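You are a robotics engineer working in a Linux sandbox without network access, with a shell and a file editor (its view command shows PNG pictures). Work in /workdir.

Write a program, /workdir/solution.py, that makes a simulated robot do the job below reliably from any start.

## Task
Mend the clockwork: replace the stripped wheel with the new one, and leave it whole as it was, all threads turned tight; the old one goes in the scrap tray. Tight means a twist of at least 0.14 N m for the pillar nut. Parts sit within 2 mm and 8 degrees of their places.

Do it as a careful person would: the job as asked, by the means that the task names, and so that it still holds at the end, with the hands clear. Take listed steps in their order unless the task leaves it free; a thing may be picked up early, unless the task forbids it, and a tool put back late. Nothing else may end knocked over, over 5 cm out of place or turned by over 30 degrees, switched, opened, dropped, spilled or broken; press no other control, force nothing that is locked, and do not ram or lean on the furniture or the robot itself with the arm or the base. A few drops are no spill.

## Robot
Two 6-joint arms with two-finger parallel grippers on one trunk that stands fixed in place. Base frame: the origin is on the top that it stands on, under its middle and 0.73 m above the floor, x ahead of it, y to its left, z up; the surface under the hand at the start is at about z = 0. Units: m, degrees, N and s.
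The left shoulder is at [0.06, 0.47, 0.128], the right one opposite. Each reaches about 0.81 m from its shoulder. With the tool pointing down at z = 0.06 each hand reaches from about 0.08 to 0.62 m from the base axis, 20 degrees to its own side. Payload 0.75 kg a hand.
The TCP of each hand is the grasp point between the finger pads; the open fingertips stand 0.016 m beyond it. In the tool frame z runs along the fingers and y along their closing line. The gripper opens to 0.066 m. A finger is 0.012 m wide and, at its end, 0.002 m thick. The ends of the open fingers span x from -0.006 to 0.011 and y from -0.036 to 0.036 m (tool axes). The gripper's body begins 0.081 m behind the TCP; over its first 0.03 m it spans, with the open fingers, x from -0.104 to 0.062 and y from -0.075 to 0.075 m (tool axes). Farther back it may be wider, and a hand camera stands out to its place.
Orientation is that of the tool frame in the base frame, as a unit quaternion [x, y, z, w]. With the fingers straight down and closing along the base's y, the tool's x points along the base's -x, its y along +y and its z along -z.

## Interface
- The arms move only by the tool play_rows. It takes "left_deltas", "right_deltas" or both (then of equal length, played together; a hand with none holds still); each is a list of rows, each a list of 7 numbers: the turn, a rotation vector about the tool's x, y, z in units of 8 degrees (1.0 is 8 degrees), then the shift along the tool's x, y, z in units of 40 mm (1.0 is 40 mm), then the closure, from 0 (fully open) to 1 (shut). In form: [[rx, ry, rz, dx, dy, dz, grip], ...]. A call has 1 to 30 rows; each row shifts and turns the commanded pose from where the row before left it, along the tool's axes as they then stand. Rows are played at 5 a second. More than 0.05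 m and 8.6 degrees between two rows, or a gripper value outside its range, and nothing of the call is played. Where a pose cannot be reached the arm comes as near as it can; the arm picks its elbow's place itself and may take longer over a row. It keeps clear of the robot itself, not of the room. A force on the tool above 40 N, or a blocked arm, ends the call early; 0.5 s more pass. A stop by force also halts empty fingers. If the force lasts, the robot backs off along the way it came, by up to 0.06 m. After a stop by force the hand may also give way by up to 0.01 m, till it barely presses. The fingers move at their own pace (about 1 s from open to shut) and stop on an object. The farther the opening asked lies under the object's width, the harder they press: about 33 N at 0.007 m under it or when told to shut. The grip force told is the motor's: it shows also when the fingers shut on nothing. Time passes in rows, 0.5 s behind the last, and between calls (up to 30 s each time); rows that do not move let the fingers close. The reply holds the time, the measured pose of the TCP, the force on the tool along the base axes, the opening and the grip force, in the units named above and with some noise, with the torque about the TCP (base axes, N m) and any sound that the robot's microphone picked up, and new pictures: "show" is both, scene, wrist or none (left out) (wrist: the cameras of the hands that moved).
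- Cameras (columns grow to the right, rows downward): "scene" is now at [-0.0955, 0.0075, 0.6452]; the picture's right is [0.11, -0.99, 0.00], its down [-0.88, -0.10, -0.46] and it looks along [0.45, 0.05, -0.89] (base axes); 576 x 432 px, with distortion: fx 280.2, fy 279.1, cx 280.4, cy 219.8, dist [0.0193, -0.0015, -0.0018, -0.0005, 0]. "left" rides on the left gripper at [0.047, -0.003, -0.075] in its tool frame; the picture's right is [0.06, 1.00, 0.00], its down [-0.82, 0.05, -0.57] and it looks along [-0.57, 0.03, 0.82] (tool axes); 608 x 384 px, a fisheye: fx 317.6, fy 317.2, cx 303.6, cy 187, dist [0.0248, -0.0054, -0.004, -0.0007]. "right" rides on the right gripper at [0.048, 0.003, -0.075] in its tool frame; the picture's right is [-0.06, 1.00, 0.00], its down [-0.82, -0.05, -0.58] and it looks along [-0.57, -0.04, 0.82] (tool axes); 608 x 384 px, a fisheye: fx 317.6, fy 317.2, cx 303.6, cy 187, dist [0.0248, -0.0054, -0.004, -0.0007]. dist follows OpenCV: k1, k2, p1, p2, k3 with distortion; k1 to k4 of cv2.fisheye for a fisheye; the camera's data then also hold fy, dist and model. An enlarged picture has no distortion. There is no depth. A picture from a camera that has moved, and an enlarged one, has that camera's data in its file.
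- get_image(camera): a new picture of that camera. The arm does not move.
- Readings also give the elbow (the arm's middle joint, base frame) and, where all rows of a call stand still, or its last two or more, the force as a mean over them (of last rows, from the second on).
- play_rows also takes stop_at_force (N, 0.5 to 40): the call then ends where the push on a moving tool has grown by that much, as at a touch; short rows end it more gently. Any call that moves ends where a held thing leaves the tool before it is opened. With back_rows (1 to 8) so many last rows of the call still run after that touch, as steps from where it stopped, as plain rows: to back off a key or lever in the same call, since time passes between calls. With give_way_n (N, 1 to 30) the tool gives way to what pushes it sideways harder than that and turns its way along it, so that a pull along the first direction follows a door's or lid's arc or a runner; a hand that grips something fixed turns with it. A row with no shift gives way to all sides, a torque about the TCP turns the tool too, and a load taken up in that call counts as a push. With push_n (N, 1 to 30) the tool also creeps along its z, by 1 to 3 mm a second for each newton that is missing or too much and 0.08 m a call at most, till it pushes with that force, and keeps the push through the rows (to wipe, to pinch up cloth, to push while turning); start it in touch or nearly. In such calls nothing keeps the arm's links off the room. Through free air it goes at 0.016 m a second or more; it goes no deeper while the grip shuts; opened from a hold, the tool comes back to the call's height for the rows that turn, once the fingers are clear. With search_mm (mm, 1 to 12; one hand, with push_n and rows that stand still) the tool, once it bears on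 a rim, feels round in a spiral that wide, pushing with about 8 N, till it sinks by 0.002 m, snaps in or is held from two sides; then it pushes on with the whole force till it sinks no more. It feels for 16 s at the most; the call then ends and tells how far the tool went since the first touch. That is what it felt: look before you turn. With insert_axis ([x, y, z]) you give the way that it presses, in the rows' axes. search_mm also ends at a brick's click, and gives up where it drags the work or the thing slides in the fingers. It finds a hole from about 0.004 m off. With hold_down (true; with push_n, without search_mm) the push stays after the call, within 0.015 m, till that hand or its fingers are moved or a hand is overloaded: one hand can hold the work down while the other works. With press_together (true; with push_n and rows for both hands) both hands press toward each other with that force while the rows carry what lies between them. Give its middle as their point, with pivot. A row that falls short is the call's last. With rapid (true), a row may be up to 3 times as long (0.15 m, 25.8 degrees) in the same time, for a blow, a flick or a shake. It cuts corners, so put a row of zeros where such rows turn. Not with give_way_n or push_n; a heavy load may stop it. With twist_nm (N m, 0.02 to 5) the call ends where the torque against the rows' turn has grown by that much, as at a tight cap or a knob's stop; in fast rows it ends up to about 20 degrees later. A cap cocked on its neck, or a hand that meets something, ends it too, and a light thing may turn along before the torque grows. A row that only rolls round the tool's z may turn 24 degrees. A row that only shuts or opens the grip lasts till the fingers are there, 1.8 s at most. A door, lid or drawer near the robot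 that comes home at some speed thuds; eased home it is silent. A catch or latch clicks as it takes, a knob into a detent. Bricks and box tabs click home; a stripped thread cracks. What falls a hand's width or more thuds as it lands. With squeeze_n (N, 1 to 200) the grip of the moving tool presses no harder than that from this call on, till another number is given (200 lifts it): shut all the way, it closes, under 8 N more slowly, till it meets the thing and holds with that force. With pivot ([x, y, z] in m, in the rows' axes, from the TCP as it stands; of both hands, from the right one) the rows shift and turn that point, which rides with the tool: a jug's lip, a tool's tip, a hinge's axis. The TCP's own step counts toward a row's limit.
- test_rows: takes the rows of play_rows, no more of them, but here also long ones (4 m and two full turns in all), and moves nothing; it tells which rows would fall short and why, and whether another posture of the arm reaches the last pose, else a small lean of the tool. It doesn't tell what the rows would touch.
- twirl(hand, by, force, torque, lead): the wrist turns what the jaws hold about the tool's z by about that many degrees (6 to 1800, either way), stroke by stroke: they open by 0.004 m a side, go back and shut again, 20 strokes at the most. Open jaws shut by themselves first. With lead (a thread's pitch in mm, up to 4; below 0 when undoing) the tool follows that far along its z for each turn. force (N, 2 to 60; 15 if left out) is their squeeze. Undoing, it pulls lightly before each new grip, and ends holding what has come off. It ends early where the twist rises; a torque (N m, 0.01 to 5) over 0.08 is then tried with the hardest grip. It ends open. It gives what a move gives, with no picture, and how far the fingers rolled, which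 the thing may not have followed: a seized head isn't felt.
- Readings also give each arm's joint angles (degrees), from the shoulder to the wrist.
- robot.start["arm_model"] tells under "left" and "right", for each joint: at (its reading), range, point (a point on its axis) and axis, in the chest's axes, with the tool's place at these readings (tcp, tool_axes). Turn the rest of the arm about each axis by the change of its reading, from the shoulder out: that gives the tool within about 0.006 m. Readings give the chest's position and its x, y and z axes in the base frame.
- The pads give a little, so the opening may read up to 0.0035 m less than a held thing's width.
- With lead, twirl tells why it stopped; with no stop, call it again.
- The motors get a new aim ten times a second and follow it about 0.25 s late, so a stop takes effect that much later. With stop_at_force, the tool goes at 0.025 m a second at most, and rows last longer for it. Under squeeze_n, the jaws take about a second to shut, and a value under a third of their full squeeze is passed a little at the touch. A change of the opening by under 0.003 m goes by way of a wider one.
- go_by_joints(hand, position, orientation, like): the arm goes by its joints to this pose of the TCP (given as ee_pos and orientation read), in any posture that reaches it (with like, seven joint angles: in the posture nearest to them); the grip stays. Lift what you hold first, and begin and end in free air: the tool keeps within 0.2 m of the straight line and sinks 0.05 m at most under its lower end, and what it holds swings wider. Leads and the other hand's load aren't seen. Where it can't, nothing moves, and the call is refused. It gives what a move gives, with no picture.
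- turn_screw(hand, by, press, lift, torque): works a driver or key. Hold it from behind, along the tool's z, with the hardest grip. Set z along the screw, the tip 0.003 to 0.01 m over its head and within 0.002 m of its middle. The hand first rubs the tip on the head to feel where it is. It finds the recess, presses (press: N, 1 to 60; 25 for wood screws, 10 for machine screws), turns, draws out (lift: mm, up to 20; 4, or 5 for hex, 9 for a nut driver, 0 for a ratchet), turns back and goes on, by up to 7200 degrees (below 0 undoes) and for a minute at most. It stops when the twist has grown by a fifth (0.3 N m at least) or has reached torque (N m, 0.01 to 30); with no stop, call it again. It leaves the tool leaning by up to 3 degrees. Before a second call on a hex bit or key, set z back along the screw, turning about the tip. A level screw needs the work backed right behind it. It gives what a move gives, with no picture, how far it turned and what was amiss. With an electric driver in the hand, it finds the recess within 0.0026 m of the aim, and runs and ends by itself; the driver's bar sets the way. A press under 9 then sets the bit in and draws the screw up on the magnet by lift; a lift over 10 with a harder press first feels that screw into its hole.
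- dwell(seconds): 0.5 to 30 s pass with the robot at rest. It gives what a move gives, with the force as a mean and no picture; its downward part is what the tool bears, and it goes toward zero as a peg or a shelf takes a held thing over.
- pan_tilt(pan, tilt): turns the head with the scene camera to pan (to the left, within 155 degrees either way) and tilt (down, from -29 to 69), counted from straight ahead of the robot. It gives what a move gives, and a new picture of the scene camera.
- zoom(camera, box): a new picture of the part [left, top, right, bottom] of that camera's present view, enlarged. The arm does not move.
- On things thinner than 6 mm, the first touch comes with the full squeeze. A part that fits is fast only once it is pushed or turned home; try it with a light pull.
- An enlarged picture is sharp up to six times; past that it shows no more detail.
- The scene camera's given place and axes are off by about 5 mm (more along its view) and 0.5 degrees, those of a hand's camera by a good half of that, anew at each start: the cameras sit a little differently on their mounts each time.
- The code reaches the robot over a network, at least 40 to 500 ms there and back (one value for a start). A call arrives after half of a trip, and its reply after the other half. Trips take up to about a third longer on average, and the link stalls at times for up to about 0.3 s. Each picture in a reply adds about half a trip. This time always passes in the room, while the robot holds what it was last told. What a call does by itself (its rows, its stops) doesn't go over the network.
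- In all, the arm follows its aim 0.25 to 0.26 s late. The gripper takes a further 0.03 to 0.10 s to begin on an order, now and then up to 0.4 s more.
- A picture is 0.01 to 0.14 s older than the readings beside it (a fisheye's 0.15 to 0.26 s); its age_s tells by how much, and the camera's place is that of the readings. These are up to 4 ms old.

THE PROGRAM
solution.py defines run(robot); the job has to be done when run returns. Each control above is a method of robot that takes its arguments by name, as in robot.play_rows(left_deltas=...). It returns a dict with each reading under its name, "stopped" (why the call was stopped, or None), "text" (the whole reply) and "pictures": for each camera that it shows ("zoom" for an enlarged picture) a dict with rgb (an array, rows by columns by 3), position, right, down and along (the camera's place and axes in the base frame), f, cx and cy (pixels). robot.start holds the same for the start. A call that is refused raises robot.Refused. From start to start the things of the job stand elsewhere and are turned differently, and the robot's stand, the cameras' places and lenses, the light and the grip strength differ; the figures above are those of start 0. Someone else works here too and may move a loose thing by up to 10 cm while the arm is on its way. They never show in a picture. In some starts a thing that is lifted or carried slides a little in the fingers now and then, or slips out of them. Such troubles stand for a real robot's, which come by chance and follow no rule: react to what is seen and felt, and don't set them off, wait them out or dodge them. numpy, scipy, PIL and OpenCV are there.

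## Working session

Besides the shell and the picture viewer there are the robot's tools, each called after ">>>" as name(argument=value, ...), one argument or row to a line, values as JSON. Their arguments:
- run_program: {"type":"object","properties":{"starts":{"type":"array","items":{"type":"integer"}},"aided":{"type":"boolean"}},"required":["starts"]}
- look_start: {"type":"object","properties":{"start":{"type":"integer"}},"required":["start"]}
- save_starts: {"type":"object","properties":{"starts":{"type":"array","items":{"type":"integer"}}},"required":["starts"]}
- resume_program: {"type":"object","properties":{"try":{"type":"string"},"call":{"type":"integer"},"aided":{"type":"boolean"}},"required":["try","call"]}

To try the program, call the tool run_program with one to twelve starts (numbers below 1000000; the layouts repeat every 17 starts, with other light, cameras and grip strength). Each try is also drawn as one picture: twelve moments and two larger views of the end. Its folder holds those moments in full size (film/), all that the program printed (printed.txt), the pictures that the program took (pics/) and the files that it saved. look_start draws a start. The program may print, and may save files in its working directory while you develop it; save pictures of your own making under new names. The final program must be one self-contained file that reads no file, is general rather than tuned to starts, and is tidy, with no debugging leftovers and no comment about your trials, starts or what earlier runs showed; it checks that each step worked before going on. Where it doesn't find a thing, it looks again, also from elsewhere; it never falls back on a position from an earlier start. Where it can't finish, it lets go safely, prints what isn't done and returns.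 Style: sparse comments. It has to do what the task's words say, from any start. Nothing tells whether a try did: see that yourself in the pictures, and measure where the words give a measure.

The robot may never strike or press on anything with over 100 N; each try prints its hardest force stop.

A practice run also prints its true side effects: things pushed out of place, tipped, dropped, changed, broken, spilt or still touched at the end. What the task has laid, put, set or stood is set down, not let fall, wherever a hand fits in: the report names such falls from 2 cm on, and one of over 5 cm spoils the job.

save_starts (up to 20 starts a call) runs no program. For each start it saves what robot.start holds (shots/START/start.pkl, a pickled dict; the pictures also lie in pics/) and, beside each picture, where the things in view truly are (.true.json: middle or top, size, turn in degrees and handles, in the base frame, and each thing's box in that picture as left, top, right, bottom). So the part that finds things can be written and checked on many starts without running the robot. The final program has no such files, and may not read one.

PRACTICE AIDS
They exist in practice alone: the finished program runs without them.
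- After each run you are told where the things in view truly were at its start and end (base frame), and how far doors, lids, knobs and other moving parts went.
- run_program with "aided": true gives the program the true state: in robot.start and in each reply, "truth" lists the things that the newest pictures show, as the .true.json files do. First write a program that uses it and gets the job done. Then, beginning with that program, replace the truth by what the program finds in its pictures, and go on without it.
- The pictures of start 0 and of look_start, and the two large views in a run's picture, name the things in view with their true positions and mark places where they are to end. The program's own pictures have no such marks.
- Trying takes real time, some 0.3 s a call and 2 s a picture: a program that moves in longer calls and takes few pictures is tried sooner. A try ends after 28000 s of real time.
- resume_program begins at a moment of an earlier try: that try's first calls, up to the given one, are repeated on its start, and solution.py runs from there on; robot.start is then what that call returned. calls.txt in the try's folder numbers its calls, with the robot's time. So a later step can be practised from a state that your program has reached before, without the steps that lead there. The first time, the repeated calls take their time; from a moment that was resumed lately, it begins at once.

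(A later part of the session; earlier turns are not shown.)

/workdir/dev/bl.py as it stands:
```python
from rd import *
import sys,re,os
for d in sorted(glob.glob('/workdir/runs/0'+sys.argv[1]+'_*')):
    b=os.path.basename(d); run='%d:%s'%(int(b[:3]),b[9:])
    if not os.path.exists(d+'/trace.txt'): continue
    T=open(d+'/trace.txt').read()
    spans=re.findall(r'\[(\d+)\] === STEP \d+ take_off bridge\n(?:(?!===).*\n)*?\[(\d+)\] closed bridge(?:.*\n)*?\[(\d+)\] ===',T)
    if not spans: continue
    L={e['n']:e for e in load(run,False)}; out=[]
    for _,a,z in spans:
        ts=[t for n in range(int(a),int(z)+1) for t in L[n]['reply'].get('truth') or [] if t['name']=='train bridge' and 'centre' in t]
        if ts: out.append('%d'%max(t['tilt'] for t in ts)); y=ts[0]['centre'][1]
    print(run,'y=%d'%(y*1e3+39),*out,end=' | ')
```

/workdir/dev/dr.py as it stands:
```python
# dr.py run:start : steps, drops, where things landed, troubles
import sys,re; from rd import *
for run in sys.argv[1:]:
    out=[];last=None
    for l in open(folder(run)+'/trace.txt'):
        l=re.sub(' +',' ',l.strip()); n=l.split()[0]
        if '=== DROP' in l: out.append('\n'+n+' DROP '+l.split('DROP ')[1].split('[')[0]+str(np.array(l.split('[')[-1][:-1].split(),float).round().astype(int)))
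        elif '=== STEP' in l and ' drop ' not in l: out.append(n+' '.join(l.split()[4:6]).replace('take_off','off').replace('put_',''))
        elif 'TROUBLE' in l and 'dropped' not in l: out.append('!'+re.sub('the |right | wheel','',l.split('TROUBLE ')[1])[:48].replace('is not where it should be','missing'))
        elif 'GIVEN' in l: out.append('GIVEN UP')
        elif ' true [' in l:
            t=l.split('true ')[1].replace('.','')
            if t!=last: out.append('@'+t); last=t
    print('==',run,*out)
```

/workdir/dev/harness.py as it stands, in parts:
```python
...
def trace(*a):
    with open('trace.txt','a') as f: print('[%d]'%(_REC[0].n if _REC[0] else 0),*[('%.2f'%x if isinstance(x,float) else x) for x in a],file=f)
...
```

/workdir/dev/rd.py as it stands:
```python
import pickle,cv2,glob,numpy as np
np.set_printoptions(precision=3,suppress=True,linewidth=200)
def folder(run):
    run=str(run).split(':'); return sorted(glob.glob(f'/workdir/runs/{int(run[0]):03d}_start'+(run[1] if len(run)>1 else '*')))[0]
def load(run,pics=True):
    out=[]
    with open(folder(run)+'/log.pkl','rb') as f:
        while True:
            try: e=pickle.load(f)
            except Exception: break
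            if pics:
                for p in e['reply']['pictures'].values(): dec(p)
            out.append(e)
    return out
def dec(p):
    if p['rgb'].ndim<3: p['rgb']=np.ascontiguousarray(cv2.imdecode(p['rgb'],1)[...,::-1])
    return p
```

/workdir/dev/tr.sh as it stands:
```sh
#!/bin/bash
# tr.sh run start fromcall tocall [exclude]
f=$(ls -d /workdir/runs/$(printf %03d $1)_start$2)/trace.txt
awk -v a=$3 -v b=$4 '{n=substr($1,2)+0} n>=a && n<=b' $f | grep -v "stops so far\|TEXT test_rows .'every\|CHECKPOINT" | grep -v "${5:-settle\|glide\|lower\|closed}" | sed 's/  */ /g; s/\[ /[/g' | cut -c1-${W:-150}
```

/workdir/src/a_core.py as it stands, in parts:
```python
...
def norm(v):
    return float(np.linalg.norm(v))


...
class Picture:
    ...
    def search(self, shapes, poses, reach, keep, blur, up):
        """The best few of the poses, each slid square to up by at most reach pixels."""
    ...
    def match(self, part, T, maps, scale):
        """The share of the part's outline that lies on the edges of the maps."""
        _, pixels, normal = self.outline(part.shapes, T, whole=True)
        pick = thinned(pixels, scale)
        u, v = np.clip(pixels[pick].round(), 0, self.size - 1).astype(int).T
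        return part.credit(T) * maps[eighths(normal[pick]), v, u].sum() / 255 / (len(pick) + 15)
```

```bash
cd /workdir/dev; python3 dr.py 30:75 30:73 30:78 30:77; python3 bl.py 30; echo; grep -h "slid\|inserted" ../runs/030_start75/trace.txt | sed 's/  */ /g; s/\[ /[/g' | head -70; grep -h "REFUSED\|TEXT go_by" ../runs/030*/trace.txt | head
```

```text
== 30:75 @[ 167 -152 21] 0 [17]off far [102]away far [117]off near [196]away near [211]off bridge [238]back bridge [261]off bridge [289]back bridge [312]off bridge [344]back bridge [371]off bridge [396]back bridge [426]off bridge [458]back bridge [492]off bridge [517]back bridge [540]off bridge [564]back bridge [597]off bridge [623]back bridge [644]off bridge [668]back bridge [693]off bridge [723]back bridge [747]off bridge [774]back bridge [798]off bridge
== 30:73 @[ 52 -176 21] 0 [16]off far [92]away far [106]off near [189]away near [206]off bridge [231]away bridge 
[233] DROP bridge [  48 -100   88] @[ 226 -120 2] 0 [244]take bridge [266]away bridge [282]back bridge 
[302] DROP bridge [ 46 -69  87] @[ 231 -103 12] 25 [313]take bridge [341]away bridge [358]check_train bridge [370]back anchor [413]back bridge [455]back near 
[473] DROP near nut [ -5 -15 100] @[166 -50 63] 1 [486]take near [507]away near [524]off bridge [550]away bridge 
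[552] DROP bridge [ 86 -35  92] @[270 -69 2] 0 [563]back bridge 
[590] DROP bridge [ 18 -37  87] @[216 -52 13] 28 [601]take bridge !bridge missing @[217 -51 12] 26 [630]take bridge !bridge missing @[217 -51 12] 27 [663]take bridge [692]away bridge [709]check_train bridge [721]back bridge [763]back near 
[780] DROP near nut [ 30 -53  98] @[201 -88 24] 0 [808]take near !near nut missing [836]take near !left hand cannot get there [849]take near !left hand cannot get there [858]take near !left hand cannot get there [878]take near !near nut missing [916]take near !near nut missing [946]take near !near nut missing
== 30:78 @[ 275 -150 21] 0 [17]off far [97]away far [112]off near [218]away near [235]off bridge [262]away bridge 
[264] DROP bridge [-14 -67  87] @[ 90 -90 16] 16 [275]take bridge [299]away bridge [315]back bridge 
[334] DROP bridge [ -6 -46  90] @[172 -18 11] 23 [346]take bridge [370]away bridge @[ 123 -212 2] 0 [386]check_train bridge [398]back anchor [442]back bridge [461]away bridge [477]back bridge [515]back far 
[534] DROP far nut [  30 -132   97] @[ 153 -117 5] 0 [546]off bridge [576]away bridge 
[578] DROP bridge [ -8 -51  86] @[ 85 -65 21] 1 [589]take bridge !something is in way of hand [606]take bridge !something is in way of hand [627]off anchor [647]away anchor [665]off escape [692]away escape [713]off fourth [736]away fourth [756]off stripped [781]away stripped [803]take bridge [832]away bridge [848]back new [895]back fourth [944]back escape
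== 30:77 @[ 9 -192 21] 0 [17]off far [95]away far [111]off near [189]away near [206]off bridge [232]away bridge 
[234] DROP bridge [ 26 -59  88] @[217 -74 13] 29 [246]take bridge !bridge missing [282]take bridge !bridge missing [312]take bridge [337]away bridge [354]back bridge 
[377] DROP bridge [ 26 -46  87] @[220 -70 13] 28 [388]take bridge !bridge missing @[219 -70 13] 28 [419]take bridge !bridge missing @[239 -37 4] 3 [450]take bridge [474]away bridge [491]check_train bridge [503]back bridge [544]back near 
[563] DROP near nut [-20 -20  99] @[150 -55 24] 0 [574]take near !something is in way of hand @[151 -55 24] 0 [605]take near !something is in way of hand [626]off bridge [655]away bridge [671]off anchor [691]away anchor [713]off escape [735]away escape [758]off fourth [782]away fourth [810]off stripped [833]away stripped [855]take near [877]away near [894]back stripped [915]away stripped [935]back stripped !stripped missing @[130 305 21] 37
30:73 y=-36 3 1 | 30:75 y=65 2 1 5 1 1 2 1 1 2 4 6 | 30:77 y=-34 2 3 | 30:78 y=15 2 3 | 
[228] slid [3.04 3.3 ] 7.86 0.10 0.39 [0.26 -0.37 0.51 -0.25]
[230] slid [8.24 8.27] 7.05 0.15 0.50 [0.4 0.49 0.15 0.37]
[232] slid [12.6 12.11] 7.60 -0.41 0.24 [-0.08 -0.59 0.06 -0.53]
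[234] slid [17.93 17.69] 6.29 -0.46 0.35 [0.66 -0.61 0.21 -0.81]
[256] inserted bridge -0.59
[278] slid [0.35 0.63] 10.00 -0.73 0.01 [0.25 -0.1 0.56 0.05]
[280] slid [5.89 6.33] 8.82 -0.67 0.18 [0.4 0.41 0.09 0.27]
[282] slid [10.82 11.69] 8.50 -0.72 -0.04 [0.07 -0.39 0.08 -0.39]
[284] slid [13.13 14.06] 10.00 -0.69 0.19 [-0.28 -0.54 -0.32 -0.55]
[286] slid [19.57 20.21] 8.09 -0.71 0.13 [-0.39 0.07 -0.07 0.23]
[306] inserted bridge -0.60
[329] slid [0.82 0.13] 10.00 -0.62 0.46 [0.36 -0.26 0.38 -0.25]
[331] slid [9.26 7.03] 6.18 -2.23 0.44 [0.32 -0.22 0.28 -0.2 ]
[333] slid [13.31 10.96] 5.34 -3.91 0.11 [0.27 -0.35 0.08 -0.4 ]
[335] slid [16.75 10.56] 1 -8.53 0.18 [-0.15 -0.59 -0.06 -0.29]
[337] slid [11.36 11.26] 5.01 -8.47 -0.21 [0.48 -0.01 -0.34 -0.38]
[339] slid [15.67 14.47] 5.34 -9.85 -0.08 [-0.26 -0.89 -0.53 -1.01]
[341] slid [18.81 19.04] 5.50 -10.10 -0.14 [0.37 -0.87 0.01 -1.03]
[366] inserted bridge -0.17
[386] slid [2.13 1.49] 8.65 0.10 0.39 [0.19 0.02 0.52 0.18]
[388] slid [8.64 8.75] 6.34 0.02 0.08 [0.44 -0.24 0.17 -0.36]
[390] slid [11.92 12.17] 7.70 0.06 0.03 [0.36 -0.47 0.24 -0.52]
[392] slid [17.62 17.87] 6.54 0.09 -0.07 [1.28 0.82 1.14 0.76]
[421] inserted bridge -0.54
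[449] slid [1.5 1.91] 10.00 -0.48 0.06 [-0.41 -0.23 -0.16 -0.12]
[451] slid [7.48 7.87] 8.76 -0.51 -0.12 [0.38 -0.35 0.68 -0.21]
[453] slid [15.54 15.01] 5.57 -1.15 -0.38 [1.05 0.1 0.6 -0.11]
[455] slid [21.24 21.71] 5.00 -1.18 -0.44 [1.22 -2.47 1.25 -2.45]
[487] inserted bridge -1.07
[507] slid [2.22 2.43] 8.81 -0.81 0.12 [0.46 -0.26 0.49 -0.24]
[509] slid [6.94 7.4 ] 8.74 -0.99 -0.06 [-0.36 -0.31 -0.31 -0.28]
[511] slid [15.11 13.47] 5.50 -2.56 0.02 [-0.1 0.25 -0.22 0.21]
[513] slid [18.67 17.64] 5.53 -3.11 -0.43 [-0.31 -0.3 -0.53 -0.39]
[535] inserted bridge -0.54
[555] slid [5.16 5.65] 6.24 -0.04 -0.00 [0.39 0.54 0.26 0.49]
[557] slid [7.56 8.05] 8.40 -0.09 -0.11 [-0.23 -0.27 -0.33 -0.31]
[559] slid [13.27 13.21] 7.19 -0.60 -0.11 [-0.34 -0.83 -0.46 -0.89]
[561] slid [21.33 21.29] 5.00 -0.49 -0.30 [0.28 0.14 0.09 0.06]
[592] inserted bridge -1.01
[612] slid [0.8 1.35] 9.90 0.28 0.43 [0.14 -0.18 0.07 -0.22]
[614] slid [5.05 5.56] 10.00 0.19 0.26 [-0.02 0.38 -0. 0.39]
[616] slid [7.43 8.17] 10.00 0.28 0.51 [-0.22 -0.22 -0.18 -0.2 ]
[618] slid [13.42 12.96] 9.13 -0.40 0.01 [0.64 0.44 0.48 0.36]
[620] slid [20.62 20.53] 6.06 -0.45 0.05 [0.54 -0.26 0.25 -0.39]
[638] inserted bridge -0.18
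[657] slid [1.09 0.88] 9.52 -0.26 0.22 [-0.5 -0.29 -0.32 -0.21]
[659] slid [3.3 3.06] 10.00 -0.49 0.12 [-0.5 -0.29 -0.33 -0.21]
[661] slid [11.82 12.04] 5.98 -0.68 -0.10 [-0.37 -0.26 -0.16 -0.16]
[663] slid [15.25 15.45] 6.85 -0.76 0.10 [-0.1 -0.79 -0.11 -0.8 ]
[665] slid [19.78 20.18] 6.97 -0.69 -0.02 [-0.09 -0.71 -0.16 -0.74]
[687] inserted bridge -0.39
[708] slid [1.02 1. ] 9.77 -0.49 0.07 [-0.32 -0.04 -0.07 0.07]
[710] slid [5.38 5.28] 9.98 -1.19 0.03 [0.12 -0.03 -0.12 -0.14]
[712] slid [14.55 9.48] 1 -5.19 0.08 [-0.16 -0.25 -0.09 -0.04]
[714] slid [8.21 12.68] 1 -1.71 -0.38 [-0.16 -0.31 -0.28 -0.23]
[716] slid [3.32 3.59] 9.96 -1.96 -0.06 [-0.4 -0.31 -0.1 -0.16]
[718] slid [7.93 7.95] 10.00 -2.34 -0.10 [0.58 -0.1 0.14 -0.3 ]
[720] slid [16.44 15.64] 6.24 -3.30 -0.06 [0.47 -0.64 0.2 -0.76]
[742] inserted bridge -0.49
[760] slid [0.52 1.12] 10.00 0.19 0.05 [-0.36 -0.3 0.1 -0.08]
[762] slid [6.01 6.54] 8.93 0.25 0.13 [-0.36 -0.22 -0.02 -0.06]
[764] slid [11.7 10.97] 7.88 -0.26 0.21 [-0.28 -0.29 -0.17 -0.24]
[766] slid [19.09 11.87] 1 -5.70 -0.01 [-0.64 -0.86 -0.19 -0.3 ]
[768] slid [13.02 13.54] 5.00 -5.40 -0.33 [0.93 -0.99 -0.08 -1.44]
[770] slid [16.55 16.86] 6.07 -5.30 -0.61 [-1.91 -0.49 -2.09 -0.58]
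[793] inserted bridge -0.63
[815] slid [1.02 1.26] 10.00 0.05 0.02 [0.46 -0.25 0.55 -0.2 ]
[817] slid [9.02 9. ] 6.72 -0.19 -0.07 [0.53 0.05 0.56 0.06]
[819] slid [12.86 12.71] 7.68 -0.23 -0.25 [0.31 -0.74 0.2 -0.79]
[821] slid [20.56 20.87] 5.00 -0.16 -0.23 [1.33 -0.18 0.45 -0.58]
```

```bash
cd /workdir/dev; for a in "73 601 692" "77 246 337" "77 388 474"; do set -- $a; echo "== $a"; W=150 ./tr.sh 30 $1 $2 $3 "TRUE\|glide\|settle\|oblong\|true\|held\|hunt" ; done | cut -c1-140
```

```text
== 73 601 692
[601] === STEP 20 take bridge
[602] easiest 0 [220.78 -48.89 108. ] 90.00 0.00 81.54
[606] easiest 0 [242.68 -36.33 18.95] 75.79 27.34 23.97
[609] see bridge 0.81 [-1.56 -0.98 -1.95 -0.13 -0.17 0.33] [234.75 -17.87 5.62] 27.14 -13.92
[614] see bridge 0.82 [-0.18 0.71 0.4 0.12 0.05 -0.12] [234.57 -17.16 6.01] 27.22 -13.98
[618] lower [-0.29 -0.33 -4.64 -0.73 0.26 0.19] 2.50 2.14 3.30
[619] lower [-0.39 -0.38 -4.52 -0.89 0.27 0.23] 2.50 0.11 7.70
[621] closed bridge 0.00
[622] TROUBLE the bridge is not where it should be
[630] === STEP 21 take bridge
[631] easiest 0 [218.49 -50.7 108. ] 160.00 0.00 104.80
[635] easiest 0 [244.3 -35.89 18.28] 73.97 25.06 19.18
[638] see bridge 0.80 [-1.55 -0.99 -0.8 0.51 0.48 0.16] [237.35 -17.48 5.54] 25.65 -15.69
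[642] see bridge 0.81 [-0.3 0.14 -0.1 0.08 0. -0.03] [237.05 -17.33 5.44] 25.67 -15.69
[647] lower [0.16 0.24 -4.7 -0.54 0.09 -0.04] 2.50 1.32 5.60
[648] lower [0.16 0.14 -4.7 -0.54 0.09 -0.04] 2.50 0.00 6.80
[649] lower [0.07 0.14 -4.6 -0.53 0.08 -0.05] 3.50 0.11 7.80
[650] lower [0.1 0.15 -4.61 -0.46 -0.03 0.03] 4.50 -0.02 9.80
[652] closed bridge 0.00
[653] TROUBLE the bridge is not where it should be
[663] === STEP 22 take bridge
[664] easiest 0 [224.63 -50.65 108. ] 20.00 0.00 104.80
[668] easiest 10 [229.28 -15.67 28.36] -15.45 26.18 25.58
[671] see bridge 0.78 [-1.47 -1.35 -1.67 -0.18 -0.33 -0.07] [236.54 -17.5 5.78] 25.81 -15.34
[675] see bridge 0.73 [-0.42 0.53 0.18 -0.03 0.49 0.2 ] [236.12 -16.97 5.96] 26.28 -15.21
[679] lower [0.65 -0.84 -3.6 -0.05 -0.16 -0.16] 2.50 2.77 2.70
[680] lower [0.46 -0.74 -3.22 -0.07 -0.43 -0.17] 2.50 0.38 5.20
[681] lower [-0.04 -0.76 -3.43 -0.19 -0.42 -0.14] 3.50 -0.22 6.40
[682] lower [-1.3 -1.7 -2.52 -0.78 -0.53 -0.15] 4.50 0.91 6.20
[683] lower [-1.62 -2.17 -2.42 -1.19 -0.66 -0.29] 2.50 0.10 4.60
[684] lower [-2.32 -2.74 -2.01 -1.69 -0.65 0.03] 3.50 0.42 5.40
[685] lower [-2.51 -3.42 -1.93 -2.42 -0.74 0.07] 4.50 0.07 7.60
[687] closed bridge 15.00
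[692] === STEP 23 put_away bridge
== 77 246 337
[246] === STEP 6 take bridge
[247] easiest 0 [198.92 -73.56 108. ] 90.00 0.00 104.80
[251] easiest 0 [238.06 -61.31 17.94] 80.66 29.23 25.18
[254] see bridge 0.80 [0.21 -0.71 -0.41 -0.28 -0.33 0.36] [230. -43.02 6.65] 28.86 -9.11
[258] see bridge 0.80 [-0.2 0.37 0.11 0.33 0.1 -0.3 ] [229.8 -42.65 6.76] 29.02 -9.23
[264] lower [-0.43 -0.33 -4.26 -0.04 0.35 0.35] 2.50 1.90 3.70
[265] lower [-0.52 -0.34 -4.27 -0.04 0.35 0.36] 2.50 -0.01 7.00
[266] lower [-0.7 -0.27 -4.17 -0.13 0.28 0.37] 3.50 0.09 8.50
[268] closed bridge 0.00
[269] TROUBLE the bridge is not where it should be
[282] === STEP 7 take bridge
[283] easiest 0 [210.79 -78.37 108. ] 160.00 0.00 104.80
[287] easiest 0 [238.97 -60.8 18.11] 80.28 28.16 26.41
[290] see bridge 0.79 [-0.65 -1.11 -0.7 -0.54 0.54 0.2 ] [230.47 -42.77 6.46] 28.59 -9.86
[294] see bridge 0.81 [0.19 -0.15 0.19 0.16 -0.04 -0.2 ] [230.66 -42.92 6.65] 28.58 -9.97
[298] lower [0.45 0.21 -4.6 -0.58 -0.1 -0.06] 2.50 2.44 2.30
[299] lower [0.34 0.2 -4.51 -0.58 -0.1 -0.07] 2.50 0.09 5.00
[300] lower [0.28 0.17 -4.52 -0.65 -0.19 0.04] 3.50 -0.01 5.50
[301] lower [0.11 0.14 -4.45 -0.62 -0.36 0.19] 4.50 0.07 8.20
[303] closed bridge 0.00
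[304] TROUBLE the bridge is not where it should be
[312] === STEP 8 take bridge
[313] easiest 0 [221.25 -77.46 108. ] 20.00 0.00 104.80
[317] easiest 10 [222.39 -42.37 28.57] -10.18 29.00 29.18
[320] see bridge 0.72 [-0.02 -0.71 -0.38 0.22 0.24 0.11] [230.11 -42.52 6.89] 29.28 -9.66
[324] see bridge 0.71 [0.2 -0.06 -0.03 0.24 -0.38 -0.14] [230.31 -42.58 6.86] 28.96 -9.63
[328] lower [0.57 -0.08 -3.76 -0.79 0.06 -0.09] 2.50 4.18 1.70
[329] lower [0.37 0.51 -2.88 -0.8 0.06 -0.09] 2.50 0.88 5.70
[330] lower [-0.37 -0.56 -2.53 -0.98 0.19 0.09] 2.50 0.34 5.00
[331] lower [-0.85 -0.91 -2.26 -1.11 0.08 0.12] 3.50 0.27 7.50
[333] closed bridge 15.10
[337] === STEP 9 put_away bridge
== 77 388 474
[388] === STEP 11 take bridge
[389] easiest 0 [220.91 -71.65 108. ] 90.00 0.00 104.80
[393] easiest 0 [240.45 -56.84 18.25] 82.38 27.56 22.39
[396] see bridge 0.80 [0.01 -0.39 -0.86 0.19 -0.32 0.26] [231.88 -38.61 6.08] 27.26 -7.24
[400] see bridge 0.80 [0.1 0.22 0.31 0.17 0.11 0.01] [231.98 -38.39 6.4 ] 27.38 -7.16
[403] lower [0.54 0.22 -4.42 0.27 -0.07 0.31] 2.50 2.89 2.00
[404] lower [0.46 0.33 -4.35 0.36 -0.17 0.37] 2.50 0.07 4.90
[405] lower [0.36 0.19 -4.24 0.2 -0.16 0.41] 3.50 0.11 6.90
[407] closed bridge 0.00
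[408] TROUBLE the bridge is not where it should be
[419] === STEP 12 take bridge
[420] easiest 0 [212.54 -72.92 108. ] 160.00 0.00 104.80
[424] easiest 31 [233.8 -94.86 18.61] -97.38 26.46 21.23
[428] see bridge 0.77 [-0.26 -0.26 0.28 1.18 0.75 -0.23] [232.2 -37.71 6.93] 27.40 -8.20
[433] see bridge 0.71 [-0.31 -0.36 0.08 -0.03 0.06 0.09] [231.88 -38.07 7.01] 27.45 -8.12
[437] lower [0.47 0.75 -4.6 0.24 0.12 -0.04] 2.50 2.19 3.00
[438] lower [-0.28 0.45 -2.87 0.25 0.28 -0.03] 2.50 1.73 3.00
[439] lower [-0.38 0.4 -2.79 0.1 0.29 0.01] 2.50 0.09 7.50
[441] closed bridge 0.00
[442] TROUBLE the bridge is not where it should be
[450] === STEP 13 take bridge
[451] easiest 0 [244.33 -40.72 108. ] 20.00 0.00 96.41
[455] easiest 0 [264.96 -37.13 15.07] 41.83 2.85 14.86
[458] see bridge 0.81 [-0.04 -0.44 -0.39 -0.31 0.56 -0.08] [274.37 -23.18 -1.19] 3.47 -48.25
[461] see bridge 0.82 [0.33 0.22 0.1 -0.05 -0.15 -0.08] [274.69 -22.96 -1.09] 3.41 -48.33
[465] lower [0.9 1.28 -1.19 -0.11 -0.01 0.04] 2.50 4.03 1.80
[466] lower [1.14 1.54 -0.21 0.07 -0.18 0.04] 2.50 0.98 4.90
[467] lower [1.15 1.52 -0.23 0.08 -0.18 0.04] 2.50 -0.02 6.00
[469] closed bridge 24.40
[474] === STEP 14 put_away bridge
```

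```bash
cd /workdir/dev; for a in "73 780 946" "78 589 627"; do set -- $a; echo "== $a"; W=150 ./tr.sh 30 $1 $2 $3 "TRUE\|glide\|settle\|oblong\|held" ; done | cut -c1-120 | grep -v " true" | awk '!/hunt/ || ($0 ~ /\] 0\.[3-9]/)'; W=150 ./tr.sh 30 78 594 600 "TRUE"
```

```text
== 73 780 946
[780] === DROP near nut [205.47 -88.67 97.73] [30.02 -52.83 97.73]
[782] TROUBLE dropped
[792] hunt near nut [198.25 -105.63 40. ] 0.34 [206.13 -88.74 22.62] 179.91 178.10
[798] hunt near nut [196.11 -107.88 40. ] 0.40 [198.28 -109.79 36.46] 64.26 -0.01
[801] hunt near nut [160.07 -39.95 40. ] 0.48 [165.94 -26.96 43.65] 90.06 90.81
[802] hunt near nut [70.72 65.14 12. ] 0.43 [78.72 66.3 9.44] 86.67 106.25
[803] hunt near nut [53.05 118.14 12. ] 0.39 [60.06 118.07 15.83] 98.18 -71.96
[804] hunt near nut [-49.02 -114.46 12. ] 0.41 [-44.35 -114.8 14.72] 93.32 -1.85
[805] hunt near nut [420.4 158.64 12. ] 0.37 [421.72 155.41 10.56] 95.66 -77.82
[806] hunt near nut [-49.52 -154.7 12. ] 0.43 [-44.66 -151.49 18.25] 88.74 176.18
[807] hunt near nut [92.31 -365.71 12. ] 0.35 [92.82 -370.64 10.82] 117.80 89.09
[808] === STEP 27 take near nut
[809] easiest 0 [165.94 -23.36 108. ] 90.00 0.00 92.99
[812] TROUBLE the near nut is not where it should be
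[821] hunt near nut [197.94 -106.18 40. ] 0.34 [205.29 -88.52 24.21] 0.20 -79.37
[825] hunt near nut [161.54 -37.31 40. ] 0.60 [168.16 -27.13 38.88] 89.81 -91.47
[826] hunt near nut [196.22 -107.62 40. ] 0.39 [203.85 -90.56 24.9 ] 179.68 173.86
[829] hunt near nut [-49.02 -115.44 12. ] 0.39 [-44.33 -114.3 13.43] 93.56 1.10
[831] hunt near nut [-49.02 -159.6 12. ] 0.42 [-44.55 -159.35 15.55] 91.93 -2.33
[832] hunt near nut [-81.05 67.6 12. ] 0.37 [-40.78 48.87 35.09] 99.31 -119.94
[833] hunt near nut [25.34 229.39 12. ] 0.48 [1.68 262.07 10.8 ] 111.68 -150.74
[834] hunt near nut [420.41 158.38 12. ] 0.38 [421.61 155.34 10.88] 95.69 -78.03
[835] hunt near nut [88.03 285.26 12. ] 0.51 [71.87 298.35 10.55] 57.21 32.74
[836] hunt near nut [399.04 219.01 12. ] 0.59 [376.97 189.62 30.31] 52.55 -0.51
[836] === STEP 28 take near nut
[838] fix 0.65 [3.2 -0.88 0.29 -0.44 -1.89 -4.82]
[838] TROUBLE the left hand cannot get there
[846] hunt near nut [391.01 196.41 12. ] 0.50 [377.16 185.06 32.88] 127.78 179.08
[848] hunt near nut [197.76 -105.96 40. ] 0.34 [207.42 -89.12 20.05] 0.04 -91.08
[849] === STEP 29 take near nut
[849] TROUBLE the left hand cannot get there
[855] hunt near nut [393.61 191.35 12. ] 0.62 [375.16 184.31 35.42] 127.87 178.93
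[857] hunt near nut [197.96 -105.3 40. ] 0.33 [203.75 -87.98 27.23] 0.31 -36.81
[858] === STEP 30 take near nut
[858] TROUBLE the left hand cannot get there
[864] hunt near nut [393.61 191.35 12. ] 0.62 [374.88 184.23 35.79] 127.89 178.93
[866] hunt near nut [197.96 -105.3 40. ] 0.34 [202.02 -87.47 30.62] 0.31 -47.71
[870] hunt near nut [399.28 215.96 12. ] 0.68 [376.83 189.5 30.28] 127.44 179.47
[871] hunt near nut [420.39 158.41 12. ] 0.37 [414.39 147.78 10.52] 128.95 -178.17
[872] hunt near nut [402.35 358.92 12. ] 0.59 [405.26 327.56 31.32] 110.31 -63.39
[873] hunt near nut [363.19 464.25 12. ] 0.42 [361.71 471.63 14.33] 59.18 103.02
[874] hunt near nut [89.36 284.08 12. ] 0.43 [72.77 298.13 10.68] 62.08 36.57
[875] hunt near nut [159.99 -39.5 40. ] 0.54 [165.05 -27.06 45.33] 90.64 88.34
[876] hunt near nut [55.77 106.24 12. ] 0.42 [60.79 103.54 11.82] 106.60 -161.99
[877] hunt near nut [196.43 -107.48 40. ] 0.40 [201.98 -90.1 28.46] 179.76 -171.73
[878] hunt near nut [24.85 230.33 12. ] 0.63 [39.98 200.51 22.28] 111.51 -143.42
[878] === STEP 31 take near nut
[879] TEXT test_rows ['right hand would fall short: row 8, 9, 10, 11 (row 8: the arm is stretched; short by 0.054 m and 
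[880] TEXT test_rows ['right hand would fall short: row 10, 11, 12, 13 (row 10: the arm is stretched; short by 0.069 m a
[881] TEXT test_rows ['right hand would fall short: row 8, 9, 10, 11 (row 8: the arm is stretched; short by 0.048 m and 
[882] TEXT test_rows ['right hand would fall short: row 10, 11, 12, 13 (row 10: the arm is stretched; short by 0.07 m an
[883] TEXT test_rows ['right hand would fall short: row 9, 10, 11, 12 (row 9: the arm is stretched; short by 0.081 m and
[884] easiest 0 [45.35 207.09 108. ] 40.00 0.00 104.80
[887] hunt near nut [42.59 204.78 10.86] 0.39 [63.86 205. 10.23] 93.45 124.67
[888] easiest 25 [66.61 201.02 21.79] -55.33 6.00 22.28
[891] see near nut 0.30 [9.69 -2. 0.28 -1.88 -1.33 0.17] [71.06 206.61 10.25] 84.25 36.23
[896] see near nut 0.29 [0.4 0.2 0.59 -5.61 2. -0.19] [71.45 206.82 10.85] 80.81 36.69
[899] lower [0.19 -1.15 -3.7 0.02 0.01 -0.12] 2.50 3.48 2.60
[900] lower [0.42 -0.64 -1.79 0.14 -0.05 -0.02] 2.50 1.91 3.50
[901] lower [0.15 -0.39 0.91 -0.01 -0.11 -0.01] 2.50 2.69 3.30
[903] closed near nut 0.00
[904] TROUBLE the near nut is not where it should be
[912] hunt near nut [82.73 217.22 12. ] 0.37 [73.47 217.29 10.65] 96.31 -54.79
[913] hunt near nut [30.01 301.03 12. ] 0.57 [7.63 286.65 13.38] 110.92 -52.10
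[915] hunt near nut [197.69 -106.09 40. ] 0.33 [211.66 -116.41 43.05] 117.04 180.00
[916] === STEP 32 take near nut
[917] TEXT test_rows ['right hand would fall short: row 9, 10, 11, 12, 13 (row 9: the arm is stretched; short by 0.08 m 
[918] TEXT test_rows ['right hand would fall short: row 8, 9, 10, 11, 12, 13 (row 8: the arm is stretched; short by 0.02
[919] TEXT test_rows ['right hand would fall short: row 8, 9, 10, 11, 12, 13 (row 8: the arm is stretched; short by 0.02
[920] TEXT test_rows ['right hand would fall short: row 9, 10, 11, 12, 13 (row 9: the arm is stretched; short by 0.087 m
[921] TEXT test_rows ['right hand would fall short: row 8, 9, 10, 11, 12, 13 (row 8: the arm is stretched; short by 0.02
[922] easiest 0 [7.63 283.05 108. ] -90.00 0.00 104.80
[925] hunt near nut [7.63 286.65 13.38] 0.41 [5.04 288.79 13.64] 71.40 -52.21
[926] easiest 30 [7.25 285.95 25.64] -52.21 0.00 22.44
[929] see near nut 0.44 [4.34 4.61 -0.18 -5.22 7.1 -5.17] [6.83 296.7 12.06] 71.45 -150.27
[934] see near nut 0.25 [4.33 0.55 -0.36 -4.99 2.15 -1.74] [11.17 297.26 11.71] 68.64 -153.18
[934] TROUBLE the near nut is not where it should be
[942] hunt near nut [28.03 301.55 12. ] 0.56 [7.75 286.75 13.31] 111.07 -52.41
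[943] hunt near nut [83.1 220.33 12. ] 0.39 [79.06 221.29 10.56] 96.39 -54.97
[945] hunt near nut [197.78 -106.16 40. ] 0.33 [211.25 -116.41 43.86] 62.93 -0.07
[946] === STEP 33 take near nut
== 78 589 627
[589] hunt bridge [120.45 -40.29 40. ] 0.88 [92.76 -64.39 15.13] 2.48 136.45
[589] === STEP 19 take bridge
[590] easiest 0 [92.76 -60.79 108. ] 90.00 0.00 36.96
[593] hunt bridge [92.76 -64.39 15.13] 0.73 [91.11 -63.85 19.63] 0.64 71.93
[594] easiest 40 [116.48 -85.47 33.27] 125.39 0.64 30.48
[597] see bridge 0.63 [-0.57 0.52 -0.02 -0.08 -0.26 -0.02] [80.47 -25.14 17.74] 0.69 26.36
[598] TROUBLE something is in the way of the right hand
[606] hunt bridge [102.12 -49.04 40. ] 0.87 [92.49 -64.31 16.33] 1.95 128.57
[606] === STEP 20 take bridge
[607] easiest 1 [95.87 -63.07 108. ] 20.00 0.00 53.43
[610] hunt bridge [92.49 -64.31 16.33] 0.71 [90.81 -63.79 20.46] 1.42 117.66
[611] TEXT test_rows ["right hand would fall short: row 5, 6 (row 5: the arm would meet the robot's body; short by 0.017
[612] TEXT test_rows ["right hand would fall short: row 5, 6 (row 5: the arm would meet the robot's body; short by 0.031
[613] TEXT test_rows ["right hand would fall short: row 11, 12 (row 11: the arm would meet the robot's body; short by 0.
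[614] TEXT test_rows ["right hand would fall short: row 11, 12 (row 11: the arm would meet the robot's body; short by 0.
[615] easiest 40 [115.84 -85.4 34.73] 125.03 1.42 33.03
[618] see bridge 0.63 [-0.3 0.28 -0.37 0.46 0.59 0.25] [80.71 -25.28 17.63] 0.80 26.29
[619] TROUBLE something is in the way of the right hand
[627] hunt bridge [102.12 -47.68 40. ] 0.87 [92.35 -64.35 16.41] 2.10 133.14
[627] === STEP 21 take_off anchor
[594] easiest 40 [116.48 -85.47 33.27] 125.39 0.64 30.48
[596] glide [115.61 -85.6 72.73] 125.22 [-0.19 -0.07 -0.26 0. -0.4 0.02] [-1. 1. 1. -1. -1. 1.]
[597] see bridge 0.63 [-0.57 0.52 -0.02 -0.08 -0.26 -0.02] [80.47 -25.14 17.74] 0.69 26.36
[597] settle [0.25 0.77 -25.22 -0.25 -0.17 0.15] 0.81 [-0.03 -0.56 -0.49 0.05 -0.15 0.05] 3.50
[598] TROUBLE something is in the way of the right hand
[600] glide [128.6 -284.59 318.6 ] 72.37 [-0.29 -0.61 -0.8 0.19 -0.05 0.16] [-1. -1. -1. 1. 1. 1.]
```

```bash
cd /workdir/dev; cat > t40.py <<'E'
import glob,re,numpy as np,collections
S=collections.defaultdict(list)
for d in sorted(glob.glob('/workdir/runs/02[5-9]_start*')+glob.glob('/workdir/runs/03*_start*')):
    L=open(d+'/trace.txt').read().split('\n'); C=open(d+'/calls.txt').read().split('\n')
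    for k,l in enumerate(L):
        m=re.match(r'\[(\d+)\] hunt (.*?) \[(.*?)\] (\S+) \[(.*?)\] (\S+)',l)
        if not m or ' true ' not in L[k-1]: continue
        t=np.array(re.search(r'true \[(.*?)\]',L[k-1])[1].split(),float); at=np.array(m[5].split(),float)
        hand='glide' in L[k-2]
        ok=np.linalg.norm((at-t)[:2])<11
        kind=m[2].split()[-1]
        S[kind,'hand' if hand else 'scene','true' if ok else 'false',('frame' if t[2]>19 else 'table') if ok else ''].append(float(m[4]))
for k in sorted(S): print(k,len(S[k]),np.percentile(S[k],(0,10,25,50,75,90,100)).round(2))
E
python3 t40.py; cat mv.py | head -20; sed -n '/def hunt/,/^class\|^def /p' ../src/a_core.py; python3 mv.py 30:73:792 30:73:801 30:73:812
```

```text
('anchor', 'hand', 'false', '') 29 [0.08 0.2  0.32 0.39 0.6  0.64 0.7 ]
('anchor', 'hand', 'true', 'frame') 1 [0.58 0.58 0.58 0.58 0.58 0.58 0.58]
('anchor', 'hand', 'true', 'table') 47 [0.49 0.52 0.57 0.63 0.68 0.71 0.76]
('anchor', 'scene', 'false', '') 407 [0.   0.1  0.21 0.27 0.36 0.44 0.69]
('anchor', 'scene', 'true', 'frame') 1 [0.5 0.5 0.5 0.5 0.5 0.5 0.5]
('anchor', 'scene', 'true', 'table') 26 [0.43 0.5  0.57 0.64 0.66 0.69 0.71]
('bridge', 'hand', 'false', '') 21 [0.38 0.47 0.48 0.53 0.74 0.88 0.95]
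('bridge', 'hand', 'true', 'frame') 12 [0.44 0.5  0.56 0.7  0.74 0.75 0.78]
('bridge', 'hand', 'true', 'table') 62 [0.59 0.68 0.72 0.78 0.83 0.88 0.91]
('bridge', 'scene', 'false', '') 158 [0.01 0.03 0.05 0.18 0.36 0.68 0.88]
('bridge', 'scene', 'true', 'frame') 11 [0.52 0.58 0.58 0.72 0.85 0.87 0.88]
('bridge', 'scene', 'true', 'table') 52 [0.43 0.67 0.68 0.73 0.82 0.84 0.96]
('nut', 'hand', 'false', '') 5 [0.26 0.31 0.39 0.41 0.52 0.54 0.56]
('nut', 'hand', 'true', 'frame') 8 [0.39 0.47 0.52 0.58 0.68 0.71 0.73]
('nut', 'hand', 'true', 'table') 3 [0.62 0.63 0.64 0.67 0.71 0.73 0.75]
('nut', 'scene', 'false', '') 114 [0.   0.1  0.22 0.33 0.43 0.59 0.69]
('nut', 'scene', 'true', 'frame') 16 [0.33 0.34 0.34 0.43 0.58 0.73 0.73]
('nut', 'scene', 'true', 'table') 5 [0.51 0.51 0.52 0.7  0.71 0.73 0.75]
('wheel', 'hand', 'false', '') 16 [0.3  0.44 0.52 0.63 0.75 0.81 0.92]
('wheel', 'hand', 'true', 'frame') 7 [0.57 0.59 0.64 0.68 0.72 0.74 0.75]
('wheel', 'hand', 'true', 'table') 31 [0.36 0.49 0.64 0.72 0.74 0.75 0.77]
('wheel', 'scene', 'false', '') 254 [0.   0.08 0.13 0.2  0.29 0.43 0.95]
('wheel', 'scene', 'true', 'frame') 33 [0.61 0.75 0.77 0.85 0.9  0.93 0.95]
('wheel', 'scene', 'true', 'table') 9 [0.41 0.43 0.45 0.64 0.65 0.67 0.69]
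# mv.py run:start:call ... : hand pictures side by side, with the held part as believed
from views import *
from vis import draw
import sys
SH={'anchor':ANCHOR,'bridge':BRIDGE,'escape wheel':ESCAPE_WHEEL,'fourth wheel':FOURTH_WHEEL,'new wheel':THIRD_WHEEL,'stripped wheel':THIRD_WHEEL,'near nut':NUT,'far nut':NUT}
ims=[];C={}
for a in sys.argv[1:]:
    run,n=a.rsplit(':',1); L=C.get(run) or C.setdefault(run,load(run,False))
    e=[e for e in L if e['name']=='zoom' and e['n']>=int(n)][0]
    p=Picture(dec(e['reply']['pictures']['zoom'])); it=[]
    if isinstance(e['note'],tuple):
        p=getpic(e)
        if e['note'][4]: it=[(SH[e['note'][4]],inv(p.mount)@e['note'][5])]
    im=cv2.resize(draw(p,it),(400,400*p.size[1]//p.size[0]),interpolation=cv2.INTER_AREA); im=cv2.copyMakeBorder(im,0,400-len(im),0,0,0)
    cv2.putText(im,'%s:%d'%(run,e['n']),(3,14),0,.5,(255,255,0),1); ims.append(im)
while len(ims)%4 and len(ims)>4: ims.append(0*ims[0])
cv2.imwrite('../pics/a.png',np.vstack([np.hstack(ims[k:k+4]) for k in range(0,len(ims),4)])[...,::-1])
    def hunt(self, part, near, reach, known):
        """Find a part within reach of a point. It may lie anyhow, but resting attitudes count more."""
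        middle = carry(inv(self.camera), near)
        scale = self.f / middle[2]
        cell, pad = max(2, round(scale * part.radius / 11)), 20
        maps = self.edge_maps(known, scale)
        fine, wide = (np.array([cv2.dilate(m, np.ones((k, k))) for m in maps]) for k in (3, 3 * cell // 2 | 1))
        coarse = np.array([cv2.blur(m, (cell | 1,) * 2)[::cell, ::cell] for m in wide])
        windows = np.lib.stride_tricks.sliding_window_view(
            np.pad(coarse, ((0, 0), (pad, pad), (pad, pad))), coarse.shape[1:], axis=(1, 2))
        places = self.rays(np.dstack(np.indices(coarse.shape[1:])[::-1]) * cell) * middle[2]
        in_reach = np.linalg.norm(places - middle, axis=1) < reach
        found = []
        for T, cells, ways in self.attitudes(part, middle, cell):
            u, v = np.clip(cells + pad, 0, 2 * pad).T
            score = windows[ways, v, u].sum(0, dtype=np.uint16).ravel() * in_reach
            found.append((part.credit(T) * score.max() / (len(ways) + 10), places[score.argmax()], T))
        starts = []
        for _, at, T in sorted(found, key=lambda f: -f[0])[:1500]:
            turns = [norm(step_between(T, U)[3:]) for spot, U in starts if norm(at - spot) < part.radius / 2]
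            if len(turns) < 16 and min(turns, default=180) > 20:
                starts.append((at, T))
            if len(starts) == 48:
                break
        fits = []
        for at, T in starts:
            axes = swing(Z, unit(at))[:3, :3]
            T = self.fit(part.shapes, shift(*at - middle) @ T, (5, 5, 12, 10, 10, 10), 1.5 * cell, axes=axes).pose
            for pose, play, worth in (self.camera @ T, 5, 1.0), (part.at_rest(self.camera @ T), 1, 1.1):
                T = inv(self.camera) @ part.above_ground(pose, self.camera[:3, 3])
                T = self.fit(part.shapes, T, (5, 5, 1.5, play, play, play), 1.5 * cell, axes=axes).pose
                fits.append(Fit(self.camera @ T, worth * self.match(part, T, fine, scale)))
        return fits

    def match(self, part, T, maps, scale):
        """The share of the part's outline that lies on the edges of the maps."""
        _, pixels, normal = self.outline(part.shapes, T, whole=True)
        pick = thinned(pixels, scale)
        u, v = np.clip(pixels[pick].round(), 0, self.size - 1).astype(int).T
        return part.credit(T) * maps[eighths(normal[pick]), v, u].sum() / 255 / (len(pick) + 15)
```

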